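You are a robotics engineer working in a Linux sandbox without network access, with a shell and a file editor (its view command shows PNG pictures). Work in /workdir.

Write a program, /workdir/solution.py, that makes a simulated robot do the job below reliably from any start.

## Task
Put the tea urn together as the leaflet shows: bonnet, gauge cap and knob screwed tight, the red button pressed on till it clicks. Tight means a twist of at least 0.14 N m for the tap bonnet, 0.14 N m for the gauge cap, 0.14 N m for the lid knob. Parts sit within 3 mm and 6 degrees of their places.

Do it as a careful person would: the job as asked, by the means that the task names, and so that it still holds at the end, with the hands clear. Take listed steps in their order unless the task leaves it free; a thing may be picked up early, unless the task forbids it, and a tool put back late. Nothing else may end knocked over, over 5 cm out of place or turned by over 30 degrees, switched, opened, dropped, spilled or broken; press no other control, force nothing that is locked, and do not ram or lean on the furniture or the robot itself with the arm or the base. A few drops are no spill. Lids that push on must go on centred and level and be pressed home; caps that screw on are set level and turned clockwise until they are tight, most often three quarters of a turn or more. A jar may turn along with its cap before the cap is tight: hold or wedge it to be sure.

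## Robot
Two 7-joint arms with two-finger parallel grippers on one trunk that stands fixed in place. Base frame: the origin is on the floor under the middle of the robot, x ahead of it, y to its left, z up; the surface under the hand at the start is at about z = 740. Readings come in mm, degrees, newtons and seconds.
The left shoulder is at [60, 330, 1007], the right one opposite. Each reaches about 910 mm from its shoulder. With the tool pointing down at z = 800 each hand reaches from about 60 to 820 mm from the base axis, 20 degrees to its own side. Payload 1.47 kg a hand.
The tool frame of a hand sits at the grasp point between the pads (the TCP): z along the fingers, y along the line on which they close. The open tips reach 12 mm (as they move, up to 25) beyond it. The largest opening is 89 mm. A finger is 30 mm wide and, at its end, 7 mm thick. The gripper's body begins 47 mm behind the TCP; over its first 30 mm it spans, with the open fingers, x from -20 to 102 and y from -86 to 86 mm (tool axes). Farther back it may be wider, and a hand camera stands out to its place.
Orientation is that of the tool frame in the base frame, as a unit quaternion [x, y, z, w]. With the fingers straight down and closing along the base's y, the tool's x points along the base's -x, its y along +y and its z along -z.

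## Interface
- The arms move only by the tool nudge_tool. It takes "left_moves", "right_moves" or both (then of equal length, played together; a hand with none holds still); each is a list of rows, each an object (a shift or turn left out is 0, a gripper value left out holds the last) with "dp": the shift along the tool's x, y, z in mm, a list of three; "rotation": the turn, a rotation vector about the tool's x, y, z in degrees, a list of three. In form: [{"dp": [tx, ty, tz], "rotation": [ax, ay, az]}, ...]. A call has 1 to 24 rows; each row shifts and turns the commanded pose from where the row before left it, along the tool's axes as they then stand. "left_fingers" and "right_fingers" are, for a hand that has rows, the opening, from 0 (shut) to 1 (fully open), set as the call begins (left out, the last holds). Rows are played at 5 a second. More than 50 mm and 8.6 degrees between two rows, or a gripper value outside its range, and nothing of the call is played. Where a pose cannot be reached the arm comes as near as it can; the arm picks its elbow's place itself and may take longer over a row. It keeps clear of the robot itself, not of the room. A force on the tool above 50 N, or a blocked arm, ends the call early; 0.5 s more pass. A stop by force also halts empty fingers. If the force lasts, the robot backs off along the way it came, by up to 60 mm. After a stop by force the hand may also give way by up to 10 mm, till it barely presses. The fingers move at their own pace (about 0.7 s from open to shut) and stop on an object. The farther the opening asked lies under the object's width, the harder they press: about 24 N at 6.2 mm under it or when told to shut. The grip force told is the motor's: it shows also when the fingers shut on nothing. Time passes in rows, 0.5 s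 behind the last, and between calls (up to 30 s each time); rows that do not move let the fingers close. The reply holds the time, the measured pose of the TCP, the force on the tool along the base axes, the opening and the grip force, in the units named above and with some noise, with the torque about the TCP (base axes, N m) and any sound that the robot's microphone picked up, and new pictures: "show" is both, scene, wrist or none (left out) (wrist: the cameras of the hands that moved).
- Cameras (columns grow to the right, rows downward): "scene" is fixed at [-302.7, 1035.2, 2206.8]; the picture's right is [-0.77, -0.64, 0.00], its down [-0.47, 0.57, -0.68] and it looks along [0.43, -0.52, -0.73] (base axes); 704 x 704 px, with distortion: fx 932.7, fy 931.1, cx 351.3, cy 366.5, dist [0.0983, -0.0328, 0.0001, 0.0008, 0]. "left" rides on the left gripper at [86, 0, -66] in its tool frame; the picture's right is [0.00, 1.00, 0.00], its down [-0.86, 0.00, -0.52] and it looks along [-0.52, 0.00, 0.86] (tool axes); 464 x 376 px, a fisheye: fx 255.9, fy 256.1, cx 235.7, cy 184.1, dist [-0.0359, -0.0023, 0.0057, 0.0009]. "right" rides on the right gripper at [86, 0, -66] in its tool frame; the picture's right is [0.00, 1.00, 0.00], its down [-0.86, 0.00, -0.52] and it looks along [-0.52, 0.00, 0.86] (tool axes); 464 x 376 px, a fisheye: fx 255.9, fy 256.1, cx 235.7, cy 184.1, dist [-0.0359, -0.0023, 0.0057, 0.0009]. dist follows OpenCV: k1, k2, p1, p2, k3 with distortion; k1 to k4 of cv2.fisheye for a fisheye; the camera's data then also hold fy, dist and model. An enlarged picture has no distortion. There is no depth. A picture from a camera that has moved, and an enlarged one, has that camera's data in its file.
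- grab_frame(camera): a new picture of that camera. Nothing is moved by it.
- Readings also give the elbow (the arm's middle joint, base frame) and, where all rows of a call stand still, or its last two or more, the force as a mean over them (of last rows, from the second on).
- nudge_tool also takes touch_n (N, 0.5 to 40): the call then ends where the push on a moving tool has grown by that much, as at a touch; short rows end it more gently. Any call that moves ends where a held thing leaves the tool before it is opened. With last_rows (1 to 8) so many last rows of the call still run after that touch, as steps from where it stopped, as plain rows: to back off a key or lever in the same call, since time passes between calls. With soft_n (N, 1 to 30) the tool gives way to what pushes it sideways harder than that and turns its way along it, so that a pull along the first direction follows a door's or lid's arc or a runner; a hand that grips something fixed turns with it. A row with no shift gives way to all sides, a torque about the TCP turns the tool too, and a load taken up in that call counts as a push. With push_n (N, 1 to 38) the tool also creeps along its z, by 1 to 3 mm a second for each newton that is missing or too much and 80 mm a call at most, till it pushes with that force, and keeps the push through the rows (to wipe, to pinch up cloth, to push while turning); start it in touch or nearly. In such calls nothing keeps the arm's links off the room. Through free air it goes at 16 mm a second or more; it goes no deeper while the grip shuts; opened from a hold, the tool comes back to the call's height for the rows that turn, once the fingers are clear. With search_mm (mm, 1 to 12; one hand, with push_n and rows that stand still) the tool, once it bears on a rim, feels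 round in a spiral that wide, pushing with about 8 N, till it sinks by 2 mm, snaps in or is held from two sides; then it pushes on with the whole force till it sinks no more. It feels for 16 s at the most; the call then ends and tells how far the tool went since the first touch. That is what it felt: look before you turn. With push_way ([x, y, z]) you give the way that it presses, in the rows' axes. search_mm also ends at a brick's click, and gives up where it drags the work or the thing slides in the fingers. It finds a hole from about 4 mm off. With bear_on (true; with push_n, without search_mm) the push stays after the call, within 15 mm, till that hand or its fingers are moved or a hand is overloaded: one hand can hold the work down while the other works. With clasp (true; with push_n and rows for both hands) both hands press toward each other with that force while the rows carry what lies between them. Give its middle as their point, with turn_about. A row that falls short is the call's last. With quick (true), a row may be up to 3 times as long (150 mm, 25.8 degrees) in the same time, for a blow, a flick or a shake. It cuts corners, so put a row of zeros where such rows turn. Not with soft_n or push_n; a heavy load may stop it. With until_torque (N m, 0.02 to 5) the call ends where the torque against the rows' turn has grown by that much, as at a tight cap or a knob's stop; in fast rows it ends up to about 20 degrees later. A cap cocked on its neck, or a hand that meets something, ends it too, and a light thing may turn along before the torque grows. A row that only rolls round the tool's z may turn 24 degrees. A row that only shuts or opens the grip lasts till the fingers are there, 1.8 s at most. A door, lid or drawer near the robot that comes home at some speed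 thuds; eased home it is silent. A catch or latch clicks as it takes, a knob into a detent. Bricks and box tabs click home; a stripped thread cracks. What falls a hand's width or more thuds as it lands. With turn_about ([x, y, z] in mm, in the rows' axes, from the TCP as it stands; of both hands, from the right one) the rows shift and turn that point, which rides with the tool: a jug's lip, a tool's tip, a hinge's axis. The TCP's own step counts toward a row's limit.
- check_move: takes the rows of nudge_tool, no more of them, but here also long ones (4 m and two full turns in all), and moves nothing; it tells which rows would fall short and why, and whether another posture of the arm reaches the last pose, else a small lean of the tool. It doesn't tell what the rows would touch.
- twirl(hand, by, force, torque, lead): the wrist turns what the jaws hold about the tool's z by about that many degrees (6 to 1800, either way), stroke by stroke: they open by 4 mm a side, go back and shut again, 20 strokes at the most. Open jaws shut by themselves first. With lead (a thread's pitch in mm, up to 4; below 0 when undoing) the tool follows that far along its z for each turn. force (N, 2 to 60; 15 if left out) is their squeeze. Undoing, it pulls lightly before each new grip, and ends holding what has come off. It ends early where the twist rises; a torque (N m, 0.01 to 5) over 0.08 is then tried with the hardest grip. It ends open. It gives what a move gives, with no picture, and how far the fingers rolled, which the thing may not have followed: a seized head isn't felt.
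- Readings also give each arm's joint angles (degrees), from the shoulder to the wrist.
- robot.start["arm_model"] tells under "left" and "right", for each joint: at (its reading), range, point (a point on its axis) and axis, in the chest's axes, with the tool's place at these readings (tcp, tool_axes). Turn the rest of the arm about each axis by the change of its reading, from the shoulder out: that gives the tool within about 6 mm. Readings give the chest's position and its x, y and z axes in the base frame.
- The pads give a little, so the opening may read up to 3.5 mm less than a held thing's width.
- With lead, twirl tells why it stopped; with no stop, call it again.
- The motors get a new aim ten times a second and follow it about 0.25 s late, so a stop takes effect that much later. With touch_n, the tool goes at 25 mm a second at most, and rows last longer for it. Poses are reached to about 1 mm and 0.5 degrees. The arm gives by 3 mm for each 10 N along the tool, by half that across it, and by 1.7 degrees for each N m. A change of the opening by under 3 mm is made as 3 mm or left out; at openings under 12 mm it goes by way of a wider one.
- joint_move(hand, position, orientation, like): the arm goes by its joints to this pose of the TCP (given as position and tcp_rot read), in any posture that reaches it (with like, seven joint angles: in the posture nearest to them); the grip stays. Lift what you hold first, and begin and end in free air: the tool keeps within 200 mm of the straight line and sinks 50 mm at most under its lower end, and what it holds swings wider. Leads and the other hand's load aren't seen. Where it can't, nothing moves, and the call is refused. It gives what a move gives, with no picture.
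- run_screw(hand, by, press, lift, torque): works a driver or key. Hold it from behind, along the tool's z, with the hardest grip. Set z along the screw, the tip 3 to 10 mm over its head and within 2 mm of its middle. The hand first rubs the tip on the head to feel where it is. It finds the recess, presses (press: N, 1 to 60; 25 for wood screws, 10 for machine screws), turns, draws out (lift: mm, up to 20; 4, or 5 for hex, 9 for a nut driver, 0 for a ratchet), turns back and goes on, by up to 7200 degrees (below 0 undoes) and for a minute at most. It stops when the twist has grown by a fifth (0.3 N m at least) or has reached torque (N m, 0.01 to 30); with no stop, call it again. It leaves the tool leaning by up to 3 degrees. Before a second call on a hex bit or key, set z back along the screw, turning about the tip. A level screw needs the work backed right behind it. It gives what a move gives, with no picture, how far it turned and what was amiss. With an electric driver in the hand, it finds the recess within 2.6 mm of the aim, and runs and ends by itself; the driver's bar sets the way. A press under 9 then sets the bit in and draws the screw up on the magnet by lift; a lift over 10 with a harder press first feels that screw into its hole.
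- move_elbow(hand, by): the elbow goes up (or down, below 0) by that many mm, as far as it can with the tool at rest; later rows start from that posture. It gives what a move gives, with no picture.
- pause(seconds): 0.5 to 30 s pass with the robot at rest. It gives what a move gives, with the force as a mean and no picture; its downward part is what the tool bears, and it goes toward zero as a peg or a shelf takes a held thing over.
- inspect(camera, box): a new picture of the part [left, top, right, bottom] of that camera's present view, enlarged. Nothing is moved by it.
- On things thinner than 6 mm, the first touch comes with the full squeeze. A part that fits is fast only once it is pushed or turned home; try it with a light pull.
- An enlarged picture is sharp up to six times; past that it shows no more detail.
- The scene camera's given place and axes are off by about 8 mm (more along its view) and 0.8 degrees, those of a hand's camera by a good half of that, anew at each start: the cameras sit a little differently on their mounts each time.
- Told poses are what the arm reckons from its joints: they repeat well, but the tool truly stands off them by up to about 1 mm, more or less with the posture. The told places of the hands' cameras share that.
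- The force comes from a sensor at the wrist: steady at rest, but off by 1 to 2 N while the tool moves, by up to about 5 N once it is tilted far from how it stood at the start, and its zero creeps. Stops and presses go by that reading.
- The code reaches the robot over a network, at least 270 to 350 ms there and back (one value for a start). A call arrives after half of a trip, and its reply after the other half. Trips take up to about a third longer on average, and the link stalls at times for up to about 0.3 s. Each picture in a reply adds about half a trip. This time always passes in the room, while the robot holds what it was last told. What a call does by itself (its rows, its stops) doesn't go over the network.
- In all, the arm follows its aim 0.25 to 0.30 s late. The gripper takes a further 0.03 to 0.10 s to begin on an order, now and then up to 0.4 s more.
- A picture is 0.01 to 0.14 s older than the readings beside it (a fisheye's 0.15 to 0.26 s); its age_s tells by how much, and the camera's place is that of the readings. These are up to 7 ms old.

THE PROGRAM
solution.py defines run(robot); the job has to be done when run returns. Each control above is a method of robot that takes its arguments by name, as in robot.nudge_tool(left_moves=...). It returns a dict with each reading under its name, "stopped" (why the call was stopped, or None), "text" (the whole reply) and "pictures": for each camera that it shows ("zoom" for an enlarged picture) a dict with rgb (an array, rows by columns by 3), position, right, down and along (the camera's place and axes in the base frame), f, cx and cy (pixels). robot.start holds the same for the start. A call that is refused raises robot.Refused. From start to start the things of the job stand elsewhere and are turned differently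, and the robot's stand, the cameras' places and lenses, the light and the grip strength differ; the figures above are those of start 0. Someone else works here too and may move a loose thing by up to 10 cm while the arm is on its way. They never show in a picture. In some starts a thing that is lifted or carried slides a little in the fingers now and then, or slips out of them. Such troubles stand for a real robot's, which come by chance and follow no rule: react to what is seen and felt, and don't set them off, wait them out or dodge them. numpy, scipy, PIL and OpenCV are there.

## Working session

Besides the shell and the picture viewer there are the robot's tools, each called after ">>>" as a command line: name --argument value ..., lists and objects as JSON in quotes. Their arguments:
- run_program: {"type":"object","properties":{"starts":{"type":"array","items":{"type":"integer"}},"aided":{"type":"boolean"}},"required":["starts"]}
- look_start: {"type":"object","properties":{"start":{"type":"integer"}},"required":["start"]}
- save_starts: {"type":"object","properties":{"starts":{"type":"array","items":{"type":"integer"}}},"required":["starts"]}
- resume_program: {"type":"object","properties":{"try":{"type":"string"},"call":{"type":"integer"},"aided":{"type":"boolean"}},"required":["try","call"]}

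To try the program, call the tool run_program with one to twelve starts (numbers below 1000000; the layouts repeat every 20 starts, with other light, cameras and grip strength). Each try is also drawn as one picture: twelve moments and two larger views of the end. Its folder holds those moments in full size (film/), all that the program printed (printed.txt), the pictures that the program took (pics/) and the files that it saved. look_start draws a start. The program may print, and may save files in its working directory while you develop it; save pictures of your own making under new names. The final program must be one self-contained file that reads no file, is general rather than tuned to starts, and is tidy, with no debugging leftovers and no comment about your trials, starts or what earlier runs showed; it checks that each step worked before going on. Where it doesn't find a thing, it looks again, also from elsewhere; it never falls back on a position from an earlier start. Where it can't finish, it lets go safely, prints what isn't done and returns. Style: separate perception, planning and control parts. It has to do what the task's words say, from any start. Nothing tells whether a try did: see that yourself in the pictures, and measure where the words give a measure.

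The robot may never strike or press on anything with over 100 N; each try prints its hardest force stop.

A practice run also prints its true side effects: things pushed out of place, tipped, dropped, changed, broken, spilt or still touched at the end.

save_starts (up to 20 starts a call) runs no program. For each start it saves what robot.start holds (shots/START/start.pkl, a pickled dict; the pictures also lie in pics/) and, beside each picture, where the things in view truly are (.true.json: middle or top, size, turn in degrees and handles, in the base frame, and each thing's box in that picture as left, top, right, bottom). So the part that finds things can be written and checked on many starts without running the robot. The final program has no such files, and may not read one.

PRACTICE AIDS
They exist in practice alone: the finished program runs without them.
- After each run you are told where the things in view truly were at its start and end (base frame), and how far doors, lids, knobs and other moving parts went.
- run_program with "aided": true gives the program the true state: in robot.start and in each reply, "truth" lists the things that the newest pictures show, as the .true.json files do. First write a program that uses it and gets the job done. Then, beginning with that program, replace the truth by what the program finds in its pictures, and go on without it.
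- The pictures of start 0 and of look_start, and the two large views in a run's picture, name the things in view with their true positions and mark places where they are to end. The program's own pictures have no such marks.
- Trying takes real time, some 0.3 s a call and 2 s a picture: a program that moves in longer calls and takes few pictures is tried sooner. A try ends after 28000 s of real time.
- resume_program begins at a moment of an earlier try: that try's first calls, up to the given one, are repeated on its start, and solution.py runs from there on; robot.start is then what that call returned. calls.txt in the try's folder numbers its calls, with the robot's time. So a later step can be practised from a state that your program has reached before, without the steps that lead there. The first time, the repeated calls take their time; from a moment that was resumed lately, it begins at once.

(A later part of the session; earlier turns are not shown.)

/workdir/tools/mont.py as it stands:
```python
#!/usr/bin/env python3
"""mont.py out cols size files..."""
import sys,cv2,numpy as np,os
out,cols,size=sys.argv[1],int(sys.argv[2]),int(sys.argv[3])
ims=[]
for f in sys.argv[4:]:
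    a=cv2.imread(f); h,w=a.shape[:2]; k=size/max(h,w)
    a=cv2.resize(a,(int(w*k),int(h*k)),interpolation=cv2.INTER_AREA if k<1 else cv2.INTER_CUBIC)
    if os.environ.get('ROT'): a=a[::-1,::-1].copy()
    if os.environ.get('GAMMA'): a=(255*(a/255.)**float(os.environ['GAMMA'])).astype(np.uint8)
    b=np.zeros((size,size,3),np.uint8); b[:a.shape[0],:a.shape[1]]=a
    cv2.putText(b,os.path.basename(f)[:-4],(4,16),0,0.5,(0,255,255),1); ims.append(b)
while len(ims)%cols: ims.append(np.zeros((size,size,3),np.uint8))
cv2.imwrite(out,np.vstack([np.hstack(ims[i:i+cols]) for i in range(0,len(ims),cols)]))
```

```bash
cd /workdir; grep -v '  TEXT' runs/012_start12/log.txt | cut -c1-200 | sed 's/STOP stopped in row/STOP/; s/(left hand).*//; s/(right hand).*//' | tr -s ' '
```

```text
#1 1s nudge l 2 p [ 461.6 19.2 1129.2] yaw -0.1 f [ 0.4 0. -0.3] m [-0.01 0.06 0. ] gap 88.8 0.2 
#2 2s nudge r 2 p [ 409.1 -405.2 1129.9] yaw 0.0 f [ 0.1 -0.2 -0.2] m [0.04 0. 0. ] gap 88.8 0.1 
#3 9s joint r 0 p [ 290.1 -520.1 1110.4] yaw -90.0 f [ 0.1 -0.1 0.1] m [0.03 0.01 0. ] gap 88.8 0.0 
#4 10s joint l 0 p [ 370.5 -79.6 1085.1] yaw 0.0 f [ 0.1 0.1 -0.1] m [-0.02 0.02 0.01] gap 88.8 0.1 
#5 grab_frame left 
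 cam [ 86.1 -0.87 -66. ] [ 0.1 -0.14 0.06]
#6 12s joint l 0 p [ 440.3 -56.6 1084.5] yaw -0.1 f [ 0.2 0.3 -0.3] m [-0.06 0.03 0.01] gap 88.8 0.1 
#7 grab_frame left 
 cam [ 85.36 -0.47 -65.86] [-0.09 0.03 -0.01]
#8 16s joint l 0 p [ 460.7 -50.2 1084.5] yaw 89.9 f [ 0. -0.1 -0.1] m [0.01 0. 0. ] gap 88.8 0.0 
#9 grab_frame left 
 cam [ 86.71 -0.82 -66.35] [ 0.17 -0.05 0.15]
#10 19s joint l 0 p [ 460.1 -50.3 1085. ] yaw -179.8 f [0.2 0.1 0.2] m [-0.03 0.03 -0.01] gap 88.8 0.1 
#11 grab_frame left 
 cam [ 87.57 0.45 -66.08] [ 0.09 -0.05 0.11]
cal [ 4.68 -2.61 2.93] [ 0.24 -0.33 0.33] [460.24 -51.13 740. ] -0.2850269294731983 0.9287402629852295
#12 24s joint l 0 p [ 485.2 315.5 1125. ] yaw 135.0 f [ 0. -0.1 -0.1] m [0.02 0. 0. ] gap 88.8 0.0 
#13 26s joint l 0 p [ 289.3 520.3 1109.8] yaw 90.1 f [ 0. 0.2 -0.2] m [-0.04 0. 0.01] gap 88.8 0.0 
#14 29s joint r 0 p [ 369.9 -80.2 1085.3] yaw -0.1 f [ 0.1 0. -0.1] m [0.01 0.01 0.01] gap 88.8 0.0 
#15 grab_frame right 
 cam [ 85.63 0.9 -66.23] [0. 0.03 0.15]
#16 31s joint r 0 p [ 440.2 -58. 1084.6] yaw -0.3 f [ 0. -0.1 -0.2] m [ 0.01 -0.02 -0.01] gap 88.8 0.0 
#17 grab_frame right 
 cam [ 86.37 0.88 -66.16] [-0.09 0.03 -0.08]
#18 34s joint r 0 p [ 460. -50.9 1085.5] yaw -90.3 f [ 0.2 -0.1 -0.3] m [0.03 0.02 0. ] gap 88.8 0.0 
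#19 grab_frame right 
 cam [ 86.82 0.1 -66.27] [ 0.06 0.06 -0.09]
#20 38s joint r 0 p [ 460.5 -51.4 1085. ] yaw 179.9 f [-0.1 -0.3 -0.1] m [ 0.04 -0.02 0.01] gap 88.8 0.1 
#21 grab_frame right 
 cam [ 86.73 -0.74 -66.43] [ 0.02 0.05 -0.07]
cal [2.56 5.02 7.64] [-0.35 0.11 0.65] [459.7 -49.84 740. ] 0.27450591743107244 0.9199572801589966
=== state 21 drip pan cpu 4
plan drip pan left pitch 32 yaw 130 -> 0 24.24648897813003
#22 44s joint r 0 p [ 289.6 -519.9 1109.8] yaw -90.0 f [ 0.2 -0.6 -0.6] m [0.09 0.02 0. ] gap 88.8 0.0 
#23 45s nudge l 1 {'left_fingers': 0.86} p [ 289.8 520.1 1109.8] yaw 90.1 f [-0.2 0.2 0.1] m [-0.02 -0.02 0. ] gap 76.0 0.0 
#24 48s joint l 0 p [ 518.6 364.4 1057.6] yaw 130.0 f [-0.2 -0.1 0.1] m [ 0. -0.04 -0.02] gap 76.0 0.1 
#25 50s nudge l 6 p [518.8 364.4 836.2] yaw 130.0 f [ 0. -0.1 0.5] m [-0.01 -0.02 0. ] gap 76.0 0.1 
#26 inspect left 
 cam [ 87.5 -0.42 -66.2 ] [0.09 0. 0.11]
 fit 1 at [499.63 385.77 740. ] d [-2.11 0.96 0. ] [ 0. 0. -0.34] sup 0.94
#27 52s nudge l 3 p [519.4 362.4 795.6] yaw 129.5 f [-0.1 -0.1 0.2] m [ 0. -0.03 -0.01] gap 76.0 0.1 
#28 54s nudge l 6 {'touch_n': 4} p [519.5 362. 774.6] yaw 129.5 f [-0.2 -0.2 0.2] m [ 0.02 -0.03 -0.02] gap 76.0 0.1 
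#29 56s nudge l 1 {'left_fingers': 0.0} p [519.6 361.9 774.8] yaw 129.6 f [-0.1 0. 0.3] m [-0.01 -0.04 -0.01] gap 56.0 27.8 
#30 inspect left 
 cam [ 87.33 -0.3 -66.48] [ 0.12 -0.02 0.08]
 fit 2 at [499.78 385.62 740. ] d [-0.21 0.05 0. ] [-0. 0. 0.2] sup 0.66
#31 58s nudge l 4 p [519.3 362.2 836.1] yaw 129.5 f [-0.2 0.3 -0.3] m [-0.04 -0.03 0. ] gap 56.0 27.8 
#32 61s nudge l 6 p [ 518.7 361.9 1069.4] yaw 129.4 f [-0.4 -0.1 -0.8] m [ 0.03 -0.04 -0.02] gap 56.0 27.5 
#33 63s joint l 0 p [ 226.2 -51. 1069.9] yaw 0.0 f [ 0.2 0.1 -0.6] m [-0.02 0.02 -0.01] gap 56.0 27.7 
#34 66s nudge l 7 p [226.5 -50.6 817.5] yaw 0.1 f [-0.1 0.1 -0.4] m [-0.01 -0.01 0. ] gap 56.0 27.6 
#35 67s nudge l 2 p [259.1 -51.6 817.3] yaw 0.1 f [ 0. 0.2 -0.4] m [-0.03 0. -0.01] gap 56.0 27.8 
#36 inspect left 
 cam [ 85.97 -0.06 -65.49] [ 0.1 -0.09 0.05]
 fit 3 at [290.24 -52.18 783.6 ] d [-0.01 -0.91 1.08] [ 0.15 0.09 -0.17] sup 0.81
 fit 4 at [454.76 -49.87 740. ] d [-4.94 0. 0. ] [0. 0. 0.] sup 0.76
#37 inspect scene 
#38 69s nudge l 1 p [261.7 -50.4 816.1] yaw 0.1 f [-0.1 0.4 -0.6] m [-0.05 -0.03 -0.02] gap 56.0 27.9 
#39 71s nudge l 3 p [261.8 -50. 790.6] yaw 0.4 f [ 0. 0.2 -0.4] m [-0.01 -0.01 -0.01] gap 56.0 28.2 
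#40 74s nudge l 12 {'touch_n': 3} p [261.6 -50. 780.9] yaw 0.4 f [0. 0.2 0. ] m [-0.01 0.01 -0.01] gap 56.0 27.4 STOP 9 
TOUCH drip pan True [-166.96 -0.22 7.2 ]
#41 77s nudge l 12 {'touch_n': 5} p [283.8 -49.8 781.5] yaw 0.4 f [ 0. 0.2 -0.4] m [-0.02 0. -0.02] gap 56.0 28.8 
SLID [-144.76 -0.13 7.8 ]
#42 inspect scene 
#43 78s nudge l 1 {'left_fingers': 0.74} p [283.6 -49.9 781.5] yaw 0.4 f [-0.1 0.1 -0.2] m [-0.01 -0.02 -0.02] gap 66.0 0.0 
#44 80s nudge l 4 p [283.5 -49.4 816.5] yaw 0.5 f [ 0. 0.2 -0.4] m [-0.02 -0.02 -0.01] gap 66.0 0.1 
#45 inspect left 
 cam [ 85.74 -0.65 -65.11] [0. 0.03 0.12]
 fit 5 at [317.82 -49.32 746. ] d [-1.88 1.2 0. ] [0. 0. 0.01] sup 0.75
TRUTH {'name': 'drip pan', 'centre': [317.0, -50.0, 756.0], 'size': [56.0, 75.0, 20.0], 'yaw': -89.0, 'tilt': 0, 'foot_top_z': [746.0, 766.0]}
#46 83s nudge l 4 p [221.9 -49.6 816.3] yaw 0.4 f [ 0. 0.4 -0.2] m [-0.04 -0.02 -0.03] gap 66.0 0.1 
=== state 46 drip grid cpu 5
plan drip grid left pitch 28 yaw 85 -> 0 32.60558070226682
#47 84s nudge l 1 {'left_fingers': 0.41} p [221.8 -49.8 816.6] yaw 0.5 f [ 0.2 0.3 -0.3] m [-0.03 0. -0.03] gap 36.0 0.1 
#48 86s nudge l 7 p [ 221.5 -49.6 1064.7] yaw 0.3 f [ 0.2 -0.2 -0.3] m [ 0.02 -0.03 0.02] gap 36.0 0.1 
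#49 88s joint l 0 p [ 268.5 272.3 1064.2] yaw 85.2 f [-0.3 0.2 -0.2] m [ 0. -0.04 -0.02] gap 36.0 0.0 
#50 90s nudge l 6 p [269.3 272. 842.9] yaw 85.3 f [ 0. 0.3 -0.1] m [-0.03 0. -0.01] gap 36.0 0.2 
#51 inspect left 
 cam [ 86.83 -0.7 -66.3 ] [ 0.26 -0.25 -0.02]
 fit 6 at [272.16 303.28 740. ] d [1.7 0.31 0. ] [0. 0. 0.1] sup 0.85
#52 92s nudge l 2 p [268.8 270.2 805.5] yaw 85.1 f [ 0. 0.1 -0.3] m [ 0.01 -0.02 0. ] gap 36.0 0.1 
#53 94s nudge l 5 {'touch_n': 4} p [269.5 270. 787.5] yaw 85.1 f [-0.1 0. 0.3] m [-0.02 -0.01 0. ] gap 36.0 0.1 
#54 95s nudge l 1 {'left_fingers': 0.0} p [269.4 270. 787.5] yaw 85.1 f [-0.2 -0.1 0.2] m [ 0. -0.03 -0.02] gap 16.0 27.9 
#55 inspect left 
 cam [ 86.97 -1. -65.94] [ 0.08 0. -0.01]
 fit 7 at [272.58 304.01 740. ] d [ 0.76 -0.06 0. ] [0. 0. 0.48] sup 0.68
#56 98s nudge l 3 p [268.8 270.2 842. ] yaw 85.2 f [-0.3 0.1 -0.3] m [-0.02 -0.05 -0.03] gap 16.0 27.9 
#57 100s nudge l 7 p [ 269.4 270.3 1082.1] yaw 85.1 f [-0.1 -0.1 -0.5] m [ 0. -0.03 -0.01] gap 16.0 28.1 
#58 102s joint l 0 p [ 224. -50.7 1081.8] yaw 0.3 f [ 0.3 0.4 -0.7] m [-0.05 0.02 -0.03] gap 16.0 28.2 
#59 104s nudge l 7 p [224.3 -50.5 841.5] yaw 0.4 f [ 0.2 0.1 -0.4] m [-0.01 0.03 -0.01] gap 16.0 27.7 
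#60 106s nudge l 2 p [256.5 -50.6 841.4] yaw 0.5 f [-0.1 0.2 -0.5] m [-0.04 -0.02 -0.01] gap 16.0 27.6 
#61 inspect left 
 cam [ 85.99 -0.49 -65.5 ] [-0.01 -0.04 0.08]
 fit 8 at [290.3 -50.18 794.28] d [0.55 0.36 0.48] [ 0.32 -0.15 0.27] sup 0.76
 fit 9 at [456.22 -48.88 740. ] d [-3.48 0.98 0. ] [0. 0. 0.] sup 0.93
#62 inspect scene 
#63 108s nudge l 2 p [282.2 -49.5 841.3] yaw 0.2 f [ 0.1 0.2 -0.3] m [-0.04 0.01 -0.02] gap 16.0 28.2 
#64 110s nudge l 3 p [282.2 -49.5 818.2] yaw 0.2 f [ 0. 0.2 -0.5] m [-0.03 0. -0.02] gap 16.0 28.4 
#65 114s nudge l 19 {'touch_n': 3} p [282.3 -49.7 797.1] yaw 0.2 f [0. 0.1 0.1] m [-0.03 -0.04 -0.01] gap 16.0 27.7 STOP 16 
TOUCH drip grid True [-143.39 0.65 10.13]
#66 inspect scene 
#67 116s nudge l 1 {'left_fingers': 0.29} p [282.3 -49.6 797.1] yaw 0.2 f [-0.1 0.2 -0.2] m [-0.02 -0.03 -0.01] gap 26.0 0.1 
#68 118s nudge l 5 p [282.6 -49.2 841. ] yaw 0.2 f [0.4 0. 0.3] m [-0.01 0.06 -0.01] gap 26.0 0.0 
#69 inspect left 
 cam [ 85.7 -0.73 -65.87] [ 0.05 -0.04 0.05]
 fit 10 at [319.34 -49.58 749. ] d [-0.35 0.93 0. ] [0. 0. 0.17] sup 0.76
TRUTH {'name': 'drip grid', 'centre': [317.0, -50.0, 763.0], 'size': [48.0, 67.0, 27.0], 'yaw': 91.0, 'tilt': 0, 'foot_top_z': [750.0, 777.0]}
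#70 120s nudge l 4 p [219.8 -49.2 841. ] yaw 0.0 f [ 0.1 0.1 -0.2] m [-0.01 0.01 -0.01] gap 26.0 0.1 
=== state 70 tap plunger cpu 6
plan tap plunger left pitch 18 yaw 136 -> 25 13.434232854762206
#71 121s nudge l 1 {'left_fingers': 0.32} p [220.1 -49.2 840.9] yaw 0.2 f [ 0.3 0. -0.2] m [0.01 0.02 0. ] gap 28.8 0.0 
#72 124s nudge l 6 p [ 219.5 -48.7 1063.3] yaw 0.0 f [ 0.4 0.2 -0.3] m [-0.03 0.03 -0.02] gap 28.8 0.0 
#73 125s nudge l 1 p [ 221.4 -50. 1065.1] yaw 0.7 f [ 0.1 0.2 -0.1] m [-0.03 0.01 -0.01] gap 28.8 0.0 
#74 127s joint l 0 p [ 241.5 169.8 1063.6] yaw 136.2 f [-0.4 0.2 0.4] m [-0.04 -0.07 -0.01] gap 28.8 0.1 
#75 130s nudge l 6 p [240.8 170.1 840.9] yaw 136.1 f [-0.4 0. 0.3] m [-0.01 -0.07 -0.01] gap 28.8 0.1 
#76 inspect left 
 cam [ 87.59 -0.04 -67.19] [ 0.35 -0.08 0.07]
 fit 11 at [241.27 168.21 740. ] d [-1.81 -0.09 0. ] [0. 0. 0.] sup 0.69
#77 131s nudge l 1 p [242.3 167.7 823.7] yaw 136.0 f [-0.3 0. 0.2] m [-0.01 -0.05 -0.01] gap 28.8 0.0 
#78 133s nudge l 6 {'touch_n': 4} p [242. 167.5 801.5] yaw 136.0 f [0. 0.1 0.5] m [-0.04 -0.02 0. ] gap 28.8 0.0 
#79 135s nudge l 1 {'left_fingers': 0.0} p [242.1 167.5 801.6] yaw 136.0 f [0.1 0.1 0.4] m [-0.03 -0.01 0. ] gap 8.0 27.8 
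#80 inspect left 
 cam [ 87.49 -0.24 -66.32] [0.14 0.04 0.05]
 fit 12 at [241.01 168.68 740. ] d [ 0.52 -0.16 0. ] [-0. 0. -0.] sup 0.52
#81 137s nudge l 2 p [242.4 167.2 841. ] yaw 136.0 f [-0.2 0.1 -0.1] m [-0.02 -0.02 0. ] gap 8.0 28.0 
#82 139s nudge l 7 p [ 242.1 167.5 1096.6] yaw 136.0 f [0.2 0.2 0.2] m [-0.03 0.01 0.01] gap 8.0 27.9 
#83 142s joint l 0 p [ 318.6 -51.1 1096.5] yaw 25.3 f [-0.1 0.3 0.1] m [-0.05 -0.01 -0.02] gap 8.0 27.6 
#84 143s nudge l 4 p [318.4 -51.4 961.7] yaw 25.4 f [0.1 0. 0.1] m [-0.01 0.02 0. ] gap 8.0 27.8 
#85 144s nudge l 1 p [318.5 -51.1 961.8] yaw 25.4 f [0.1 0.2 0. ] m [-0.03 0.03 0. ] gap 8.0 27.4 
#86 inspect left 
 cam [ 85.89 -0.95 -65.55] [ 0.06 -0.01 0.01]
 fit 13 at [320.62 -50.65 901.04] d [ 1.1 -0.36 0.84] [ 0.96 -0.3 0. ] sup 0.56
 fit 14 at [460.06 -49.44 740. ] d [0.37 0.4 0. ] [0. 0. 0.] sup 0.92
#87 inspect scene 
#88 147s nudge l 1 p [317.9 -49.4 960.9] yaw 25.6 f [ 0.2 -0.2 -0.1] m [0.02 0.02 0. ] gap 8.0 28.1 
#89 148s nudge l 2 p [317.9 -50. 950.5] yaw 25.6 f [0. 0.2 0. ] m [-0.04 0. -0.01] gap 8.0 27.8 
#90 153s nudge l 24 {'touch_n': 3} p [318.5 -49.7 923.5] yaw 25.6 f [-0.5 -0.3 0.7] m [-0.07 0.02 -0.01] gap 8.0 27.7 STOP 21 
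TOUCH tap plunger True [-138.8 0.56 122.75]
#91 inspect scene 
#92 155s nudge l 1 {'left_fingers': 0.2} p [318.4 -49.6 923.4] yaw 25.6 f [0. 0.2 0.2] m [-0.04 0. -0.01] gap 18.0 0.1 
#93 157s nudge l 4 p [318.3 -49.5 961.1] yaw 25.6 f [-0.2 0.3 0. ] m [-0.04 -0.03 -0.02] gap 18.0 0.0 
#94 inspect left 
 cam [ 85.9 -0.98 -65.36] [ 0.12 -0.07 -0.01]
 fit 15 at [319.83 -50.33 855. ] d [0.13 0.18 0. ] [0. 0. 0.] sup 0.49
TRUTH {'name': 'tap plunger', 'centre': [321.0, -50.0, 885.0], 'size': [16.0, 16.0, 46.0], 'yaw': -105.0, 'tilt': 0, 'foot_top_z': [862.0, 908.0]}
=== state 94 tap spring cpu 7
plan tap spring right pitch 18 yaw -168 -> -25 15.860741577619578
#95 159s nudge l 3 p [ 318.4 -49.1 1063.3] yaw 25.6 f [ 0. 0.1 -0.1] m [-0.02 -0.01 0. ] gap 18.0 0.1 
#96 161s joint l 0 p [ 435.3 286.5 1094.1] yaw 58.5 f [0.1 0.2 0.5] m [-0.03 0.01 0. ] gap 18.0 0.0 
#97 164s joint l 0 p [ 290.1 520.1 1110.4] yaw 89.8 f [0. 0. 0.1] m [-0.01 0. 0. ] gap 18.0 0.0 
#98 165s nudge r 1 {'right_fingers': 0.38} p [ 289.8 -519.8 1109.8] yaw -90.0 f [ 0. -0.2 0.1] m [0.03 0. 0. ] gap 33.6 0.0 
#99 169s joint r 0 p [ 288.3 -268.9 1062.9] yaw -168.0 f [-0.4 -0.4 0.1] m [ 0.05 -0.06 -0.01] gap 33.6 0.1 
#100 171s nudge r 7 p [ 288.5 -268.7 808.3] yaw -167.9 f [-0.1 -0.6 0. ] m [ 0.07 -0.02 -0.01] gap 33.6 0.0 
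#101 inspect right 
 cam [ 86.67 -0.69 -66.34] [ 0.18 -0.01 -0.01]
 fit 16 at [ 287.99 -268.29 740. ] d [-0.53 0.47 0. ] [ 0. 0. -0.] sup 0.65
#102 173s nudge r 1 p [ 288.8 -268.7 790.9] yaw -168.0 f [-0.2 -0.3 -0.3] m [0.04 0. 0. ] gap 33.6 0.1 
#103 175s nudge r 5 {'touch_n': 4} p [ 289.2 -268.4 773.7] yaw -168.0 f [ 0. -0.3 0. ] m [ 0.04 0. -0.01] gap 33.6 0.1 
#104 176s nudge r 1 {'right_fingers': 0.0} p [ 289.1 -268.4 773.8] yaw -168.0 f [ 0. -0.3 0. ] m [ 0.04 0. -0.01] gap 14.0 27.8 
#105 inspect right 
 cam [ 86.68 -0.47 -66.53] [ 0.07 0.12 -0. ]
 fit 17 at [ 288.43 -268.63 740. ] d [-0.35 0.11 0. ] [-0. 0. 0.] sup 0.47
#106 178s nudge r 2 p [ 288.7 -268.7 808.4] yaw -168.0 f [-0.1 -0.4 -0.2] m [ 0.06 -0.01 -0.02] gap 14.0 27.7 
#107 180s nudge r 7 p [ 288.8 -268.5 1067.6] yaw -168.0 f [-0.3 0.3 -0.6] m [-0.05 -0.03 0.04] gap 14.0 27.2 
#108 183s joint r 0 p [ 318.9 -49.7 1068.6] yaw -24.8 f [ 0.2 -0.4 -0.1] m [0.06 0.02 0.02] gap 14.0 27.8 
#109 185s nudge r 3 p [318.2 -50.1 949.9] yaw -24.9 f [-0.1 -0.4 0.4] m [ 0.06 -0.01 0.03] gap 14.0 27.6 
#110 186s nudge r 1 p [318.2 -50.2 949.8] yaw -24.9 f [ 0.1 -0.4 0.1] m [0.05 0. 0.03] gap 14.0 28.0 
#111 inspect right 
 cam [ 86.4 0.69 -66.15] [ 0.01 -0.02 -0.06]
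 fit 18 at [319.41 -50.77 915.84] d [ 0.13 0.05 -0.17] [-0.24 0.11 -0. ] sup 0.48
 fit 19 at [460.22 -49.21 740. ] d [0.52 0.63 0. ] [0. 0. 0.] sup 0.75
#112 inspect scene 
#113 188s nudge r 1 p [319.3 -50.1 949.5] yaw -24.9 f [-0.1 -0.5 -0.3] m [ 0.06 -0.02 0.04] gap 14.0 27.8 
#114 189s nudge r 1 p [319.1 -49.4 940.3] yaw -25.1 f [ 0.1 -0.5 -0.3] m [0.06 0. 0.03] gap 14.0 27.9 
#115 193s nudge r 16 {'touch_n': 3} p [318.5 -49.5 916.2] yaw -25.1 f [ 0. -0.5 -0.1] m [ 0.07 -0.01 0.03] gap 14.0 28.2 
TOUCH tap spring False [-140.08 0.68 142.23]
#116 inspect scene 
#117 195s nudge r 1 {'right_fingers': 0.27} p [318.6 -49.4 916.5] yaw -25.1 f [-0.1 -0.6 0. ] m [ 0.08 -0.02 0.04] gap 24.0 0.0 
#118 197s nudge r 4 p [318.4 -49.7 950.1] yaw -25.0 f [ 0. -0.5 -0.2] m [ 0.06 -0.01 0.03] gap 24.0 0.1 
#119 inspect right 
 cam [ 86.8 0.76 -66.1 ] [-0.07 -0.06 -0.07]
 fit 20 at [318.82 -50.51 867. ] d [-0.88 0.01 0. ] [0. 0. 0.] sup 0.30
TRUTH {'name': 'tap spring', 'centre': [320.0, -49.0, 880.0], 'size': [15.0, 15.0, 13.0], 'yaw': 2.0, 'tilt': 0, 'foot_top_z': [874.0, 887.0]}
=== state 119 end cpu 8
```

```bash
cd /workdir; tools/mont.py view/a.png 4 470 runs/012_start12/fit_*_{3,4,8,9,13,14,15,18,19,20,12,17}.jpg; ls runs/012_start12/film
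```

```text
00_0s.png
01_15s.png
02_34s.png
03_50s.png
04_69s.png
05_83s.png
06_100s.png
07_114s.png
08_135s.png
09_153s.png
10_183s.png
11_198s.png
```

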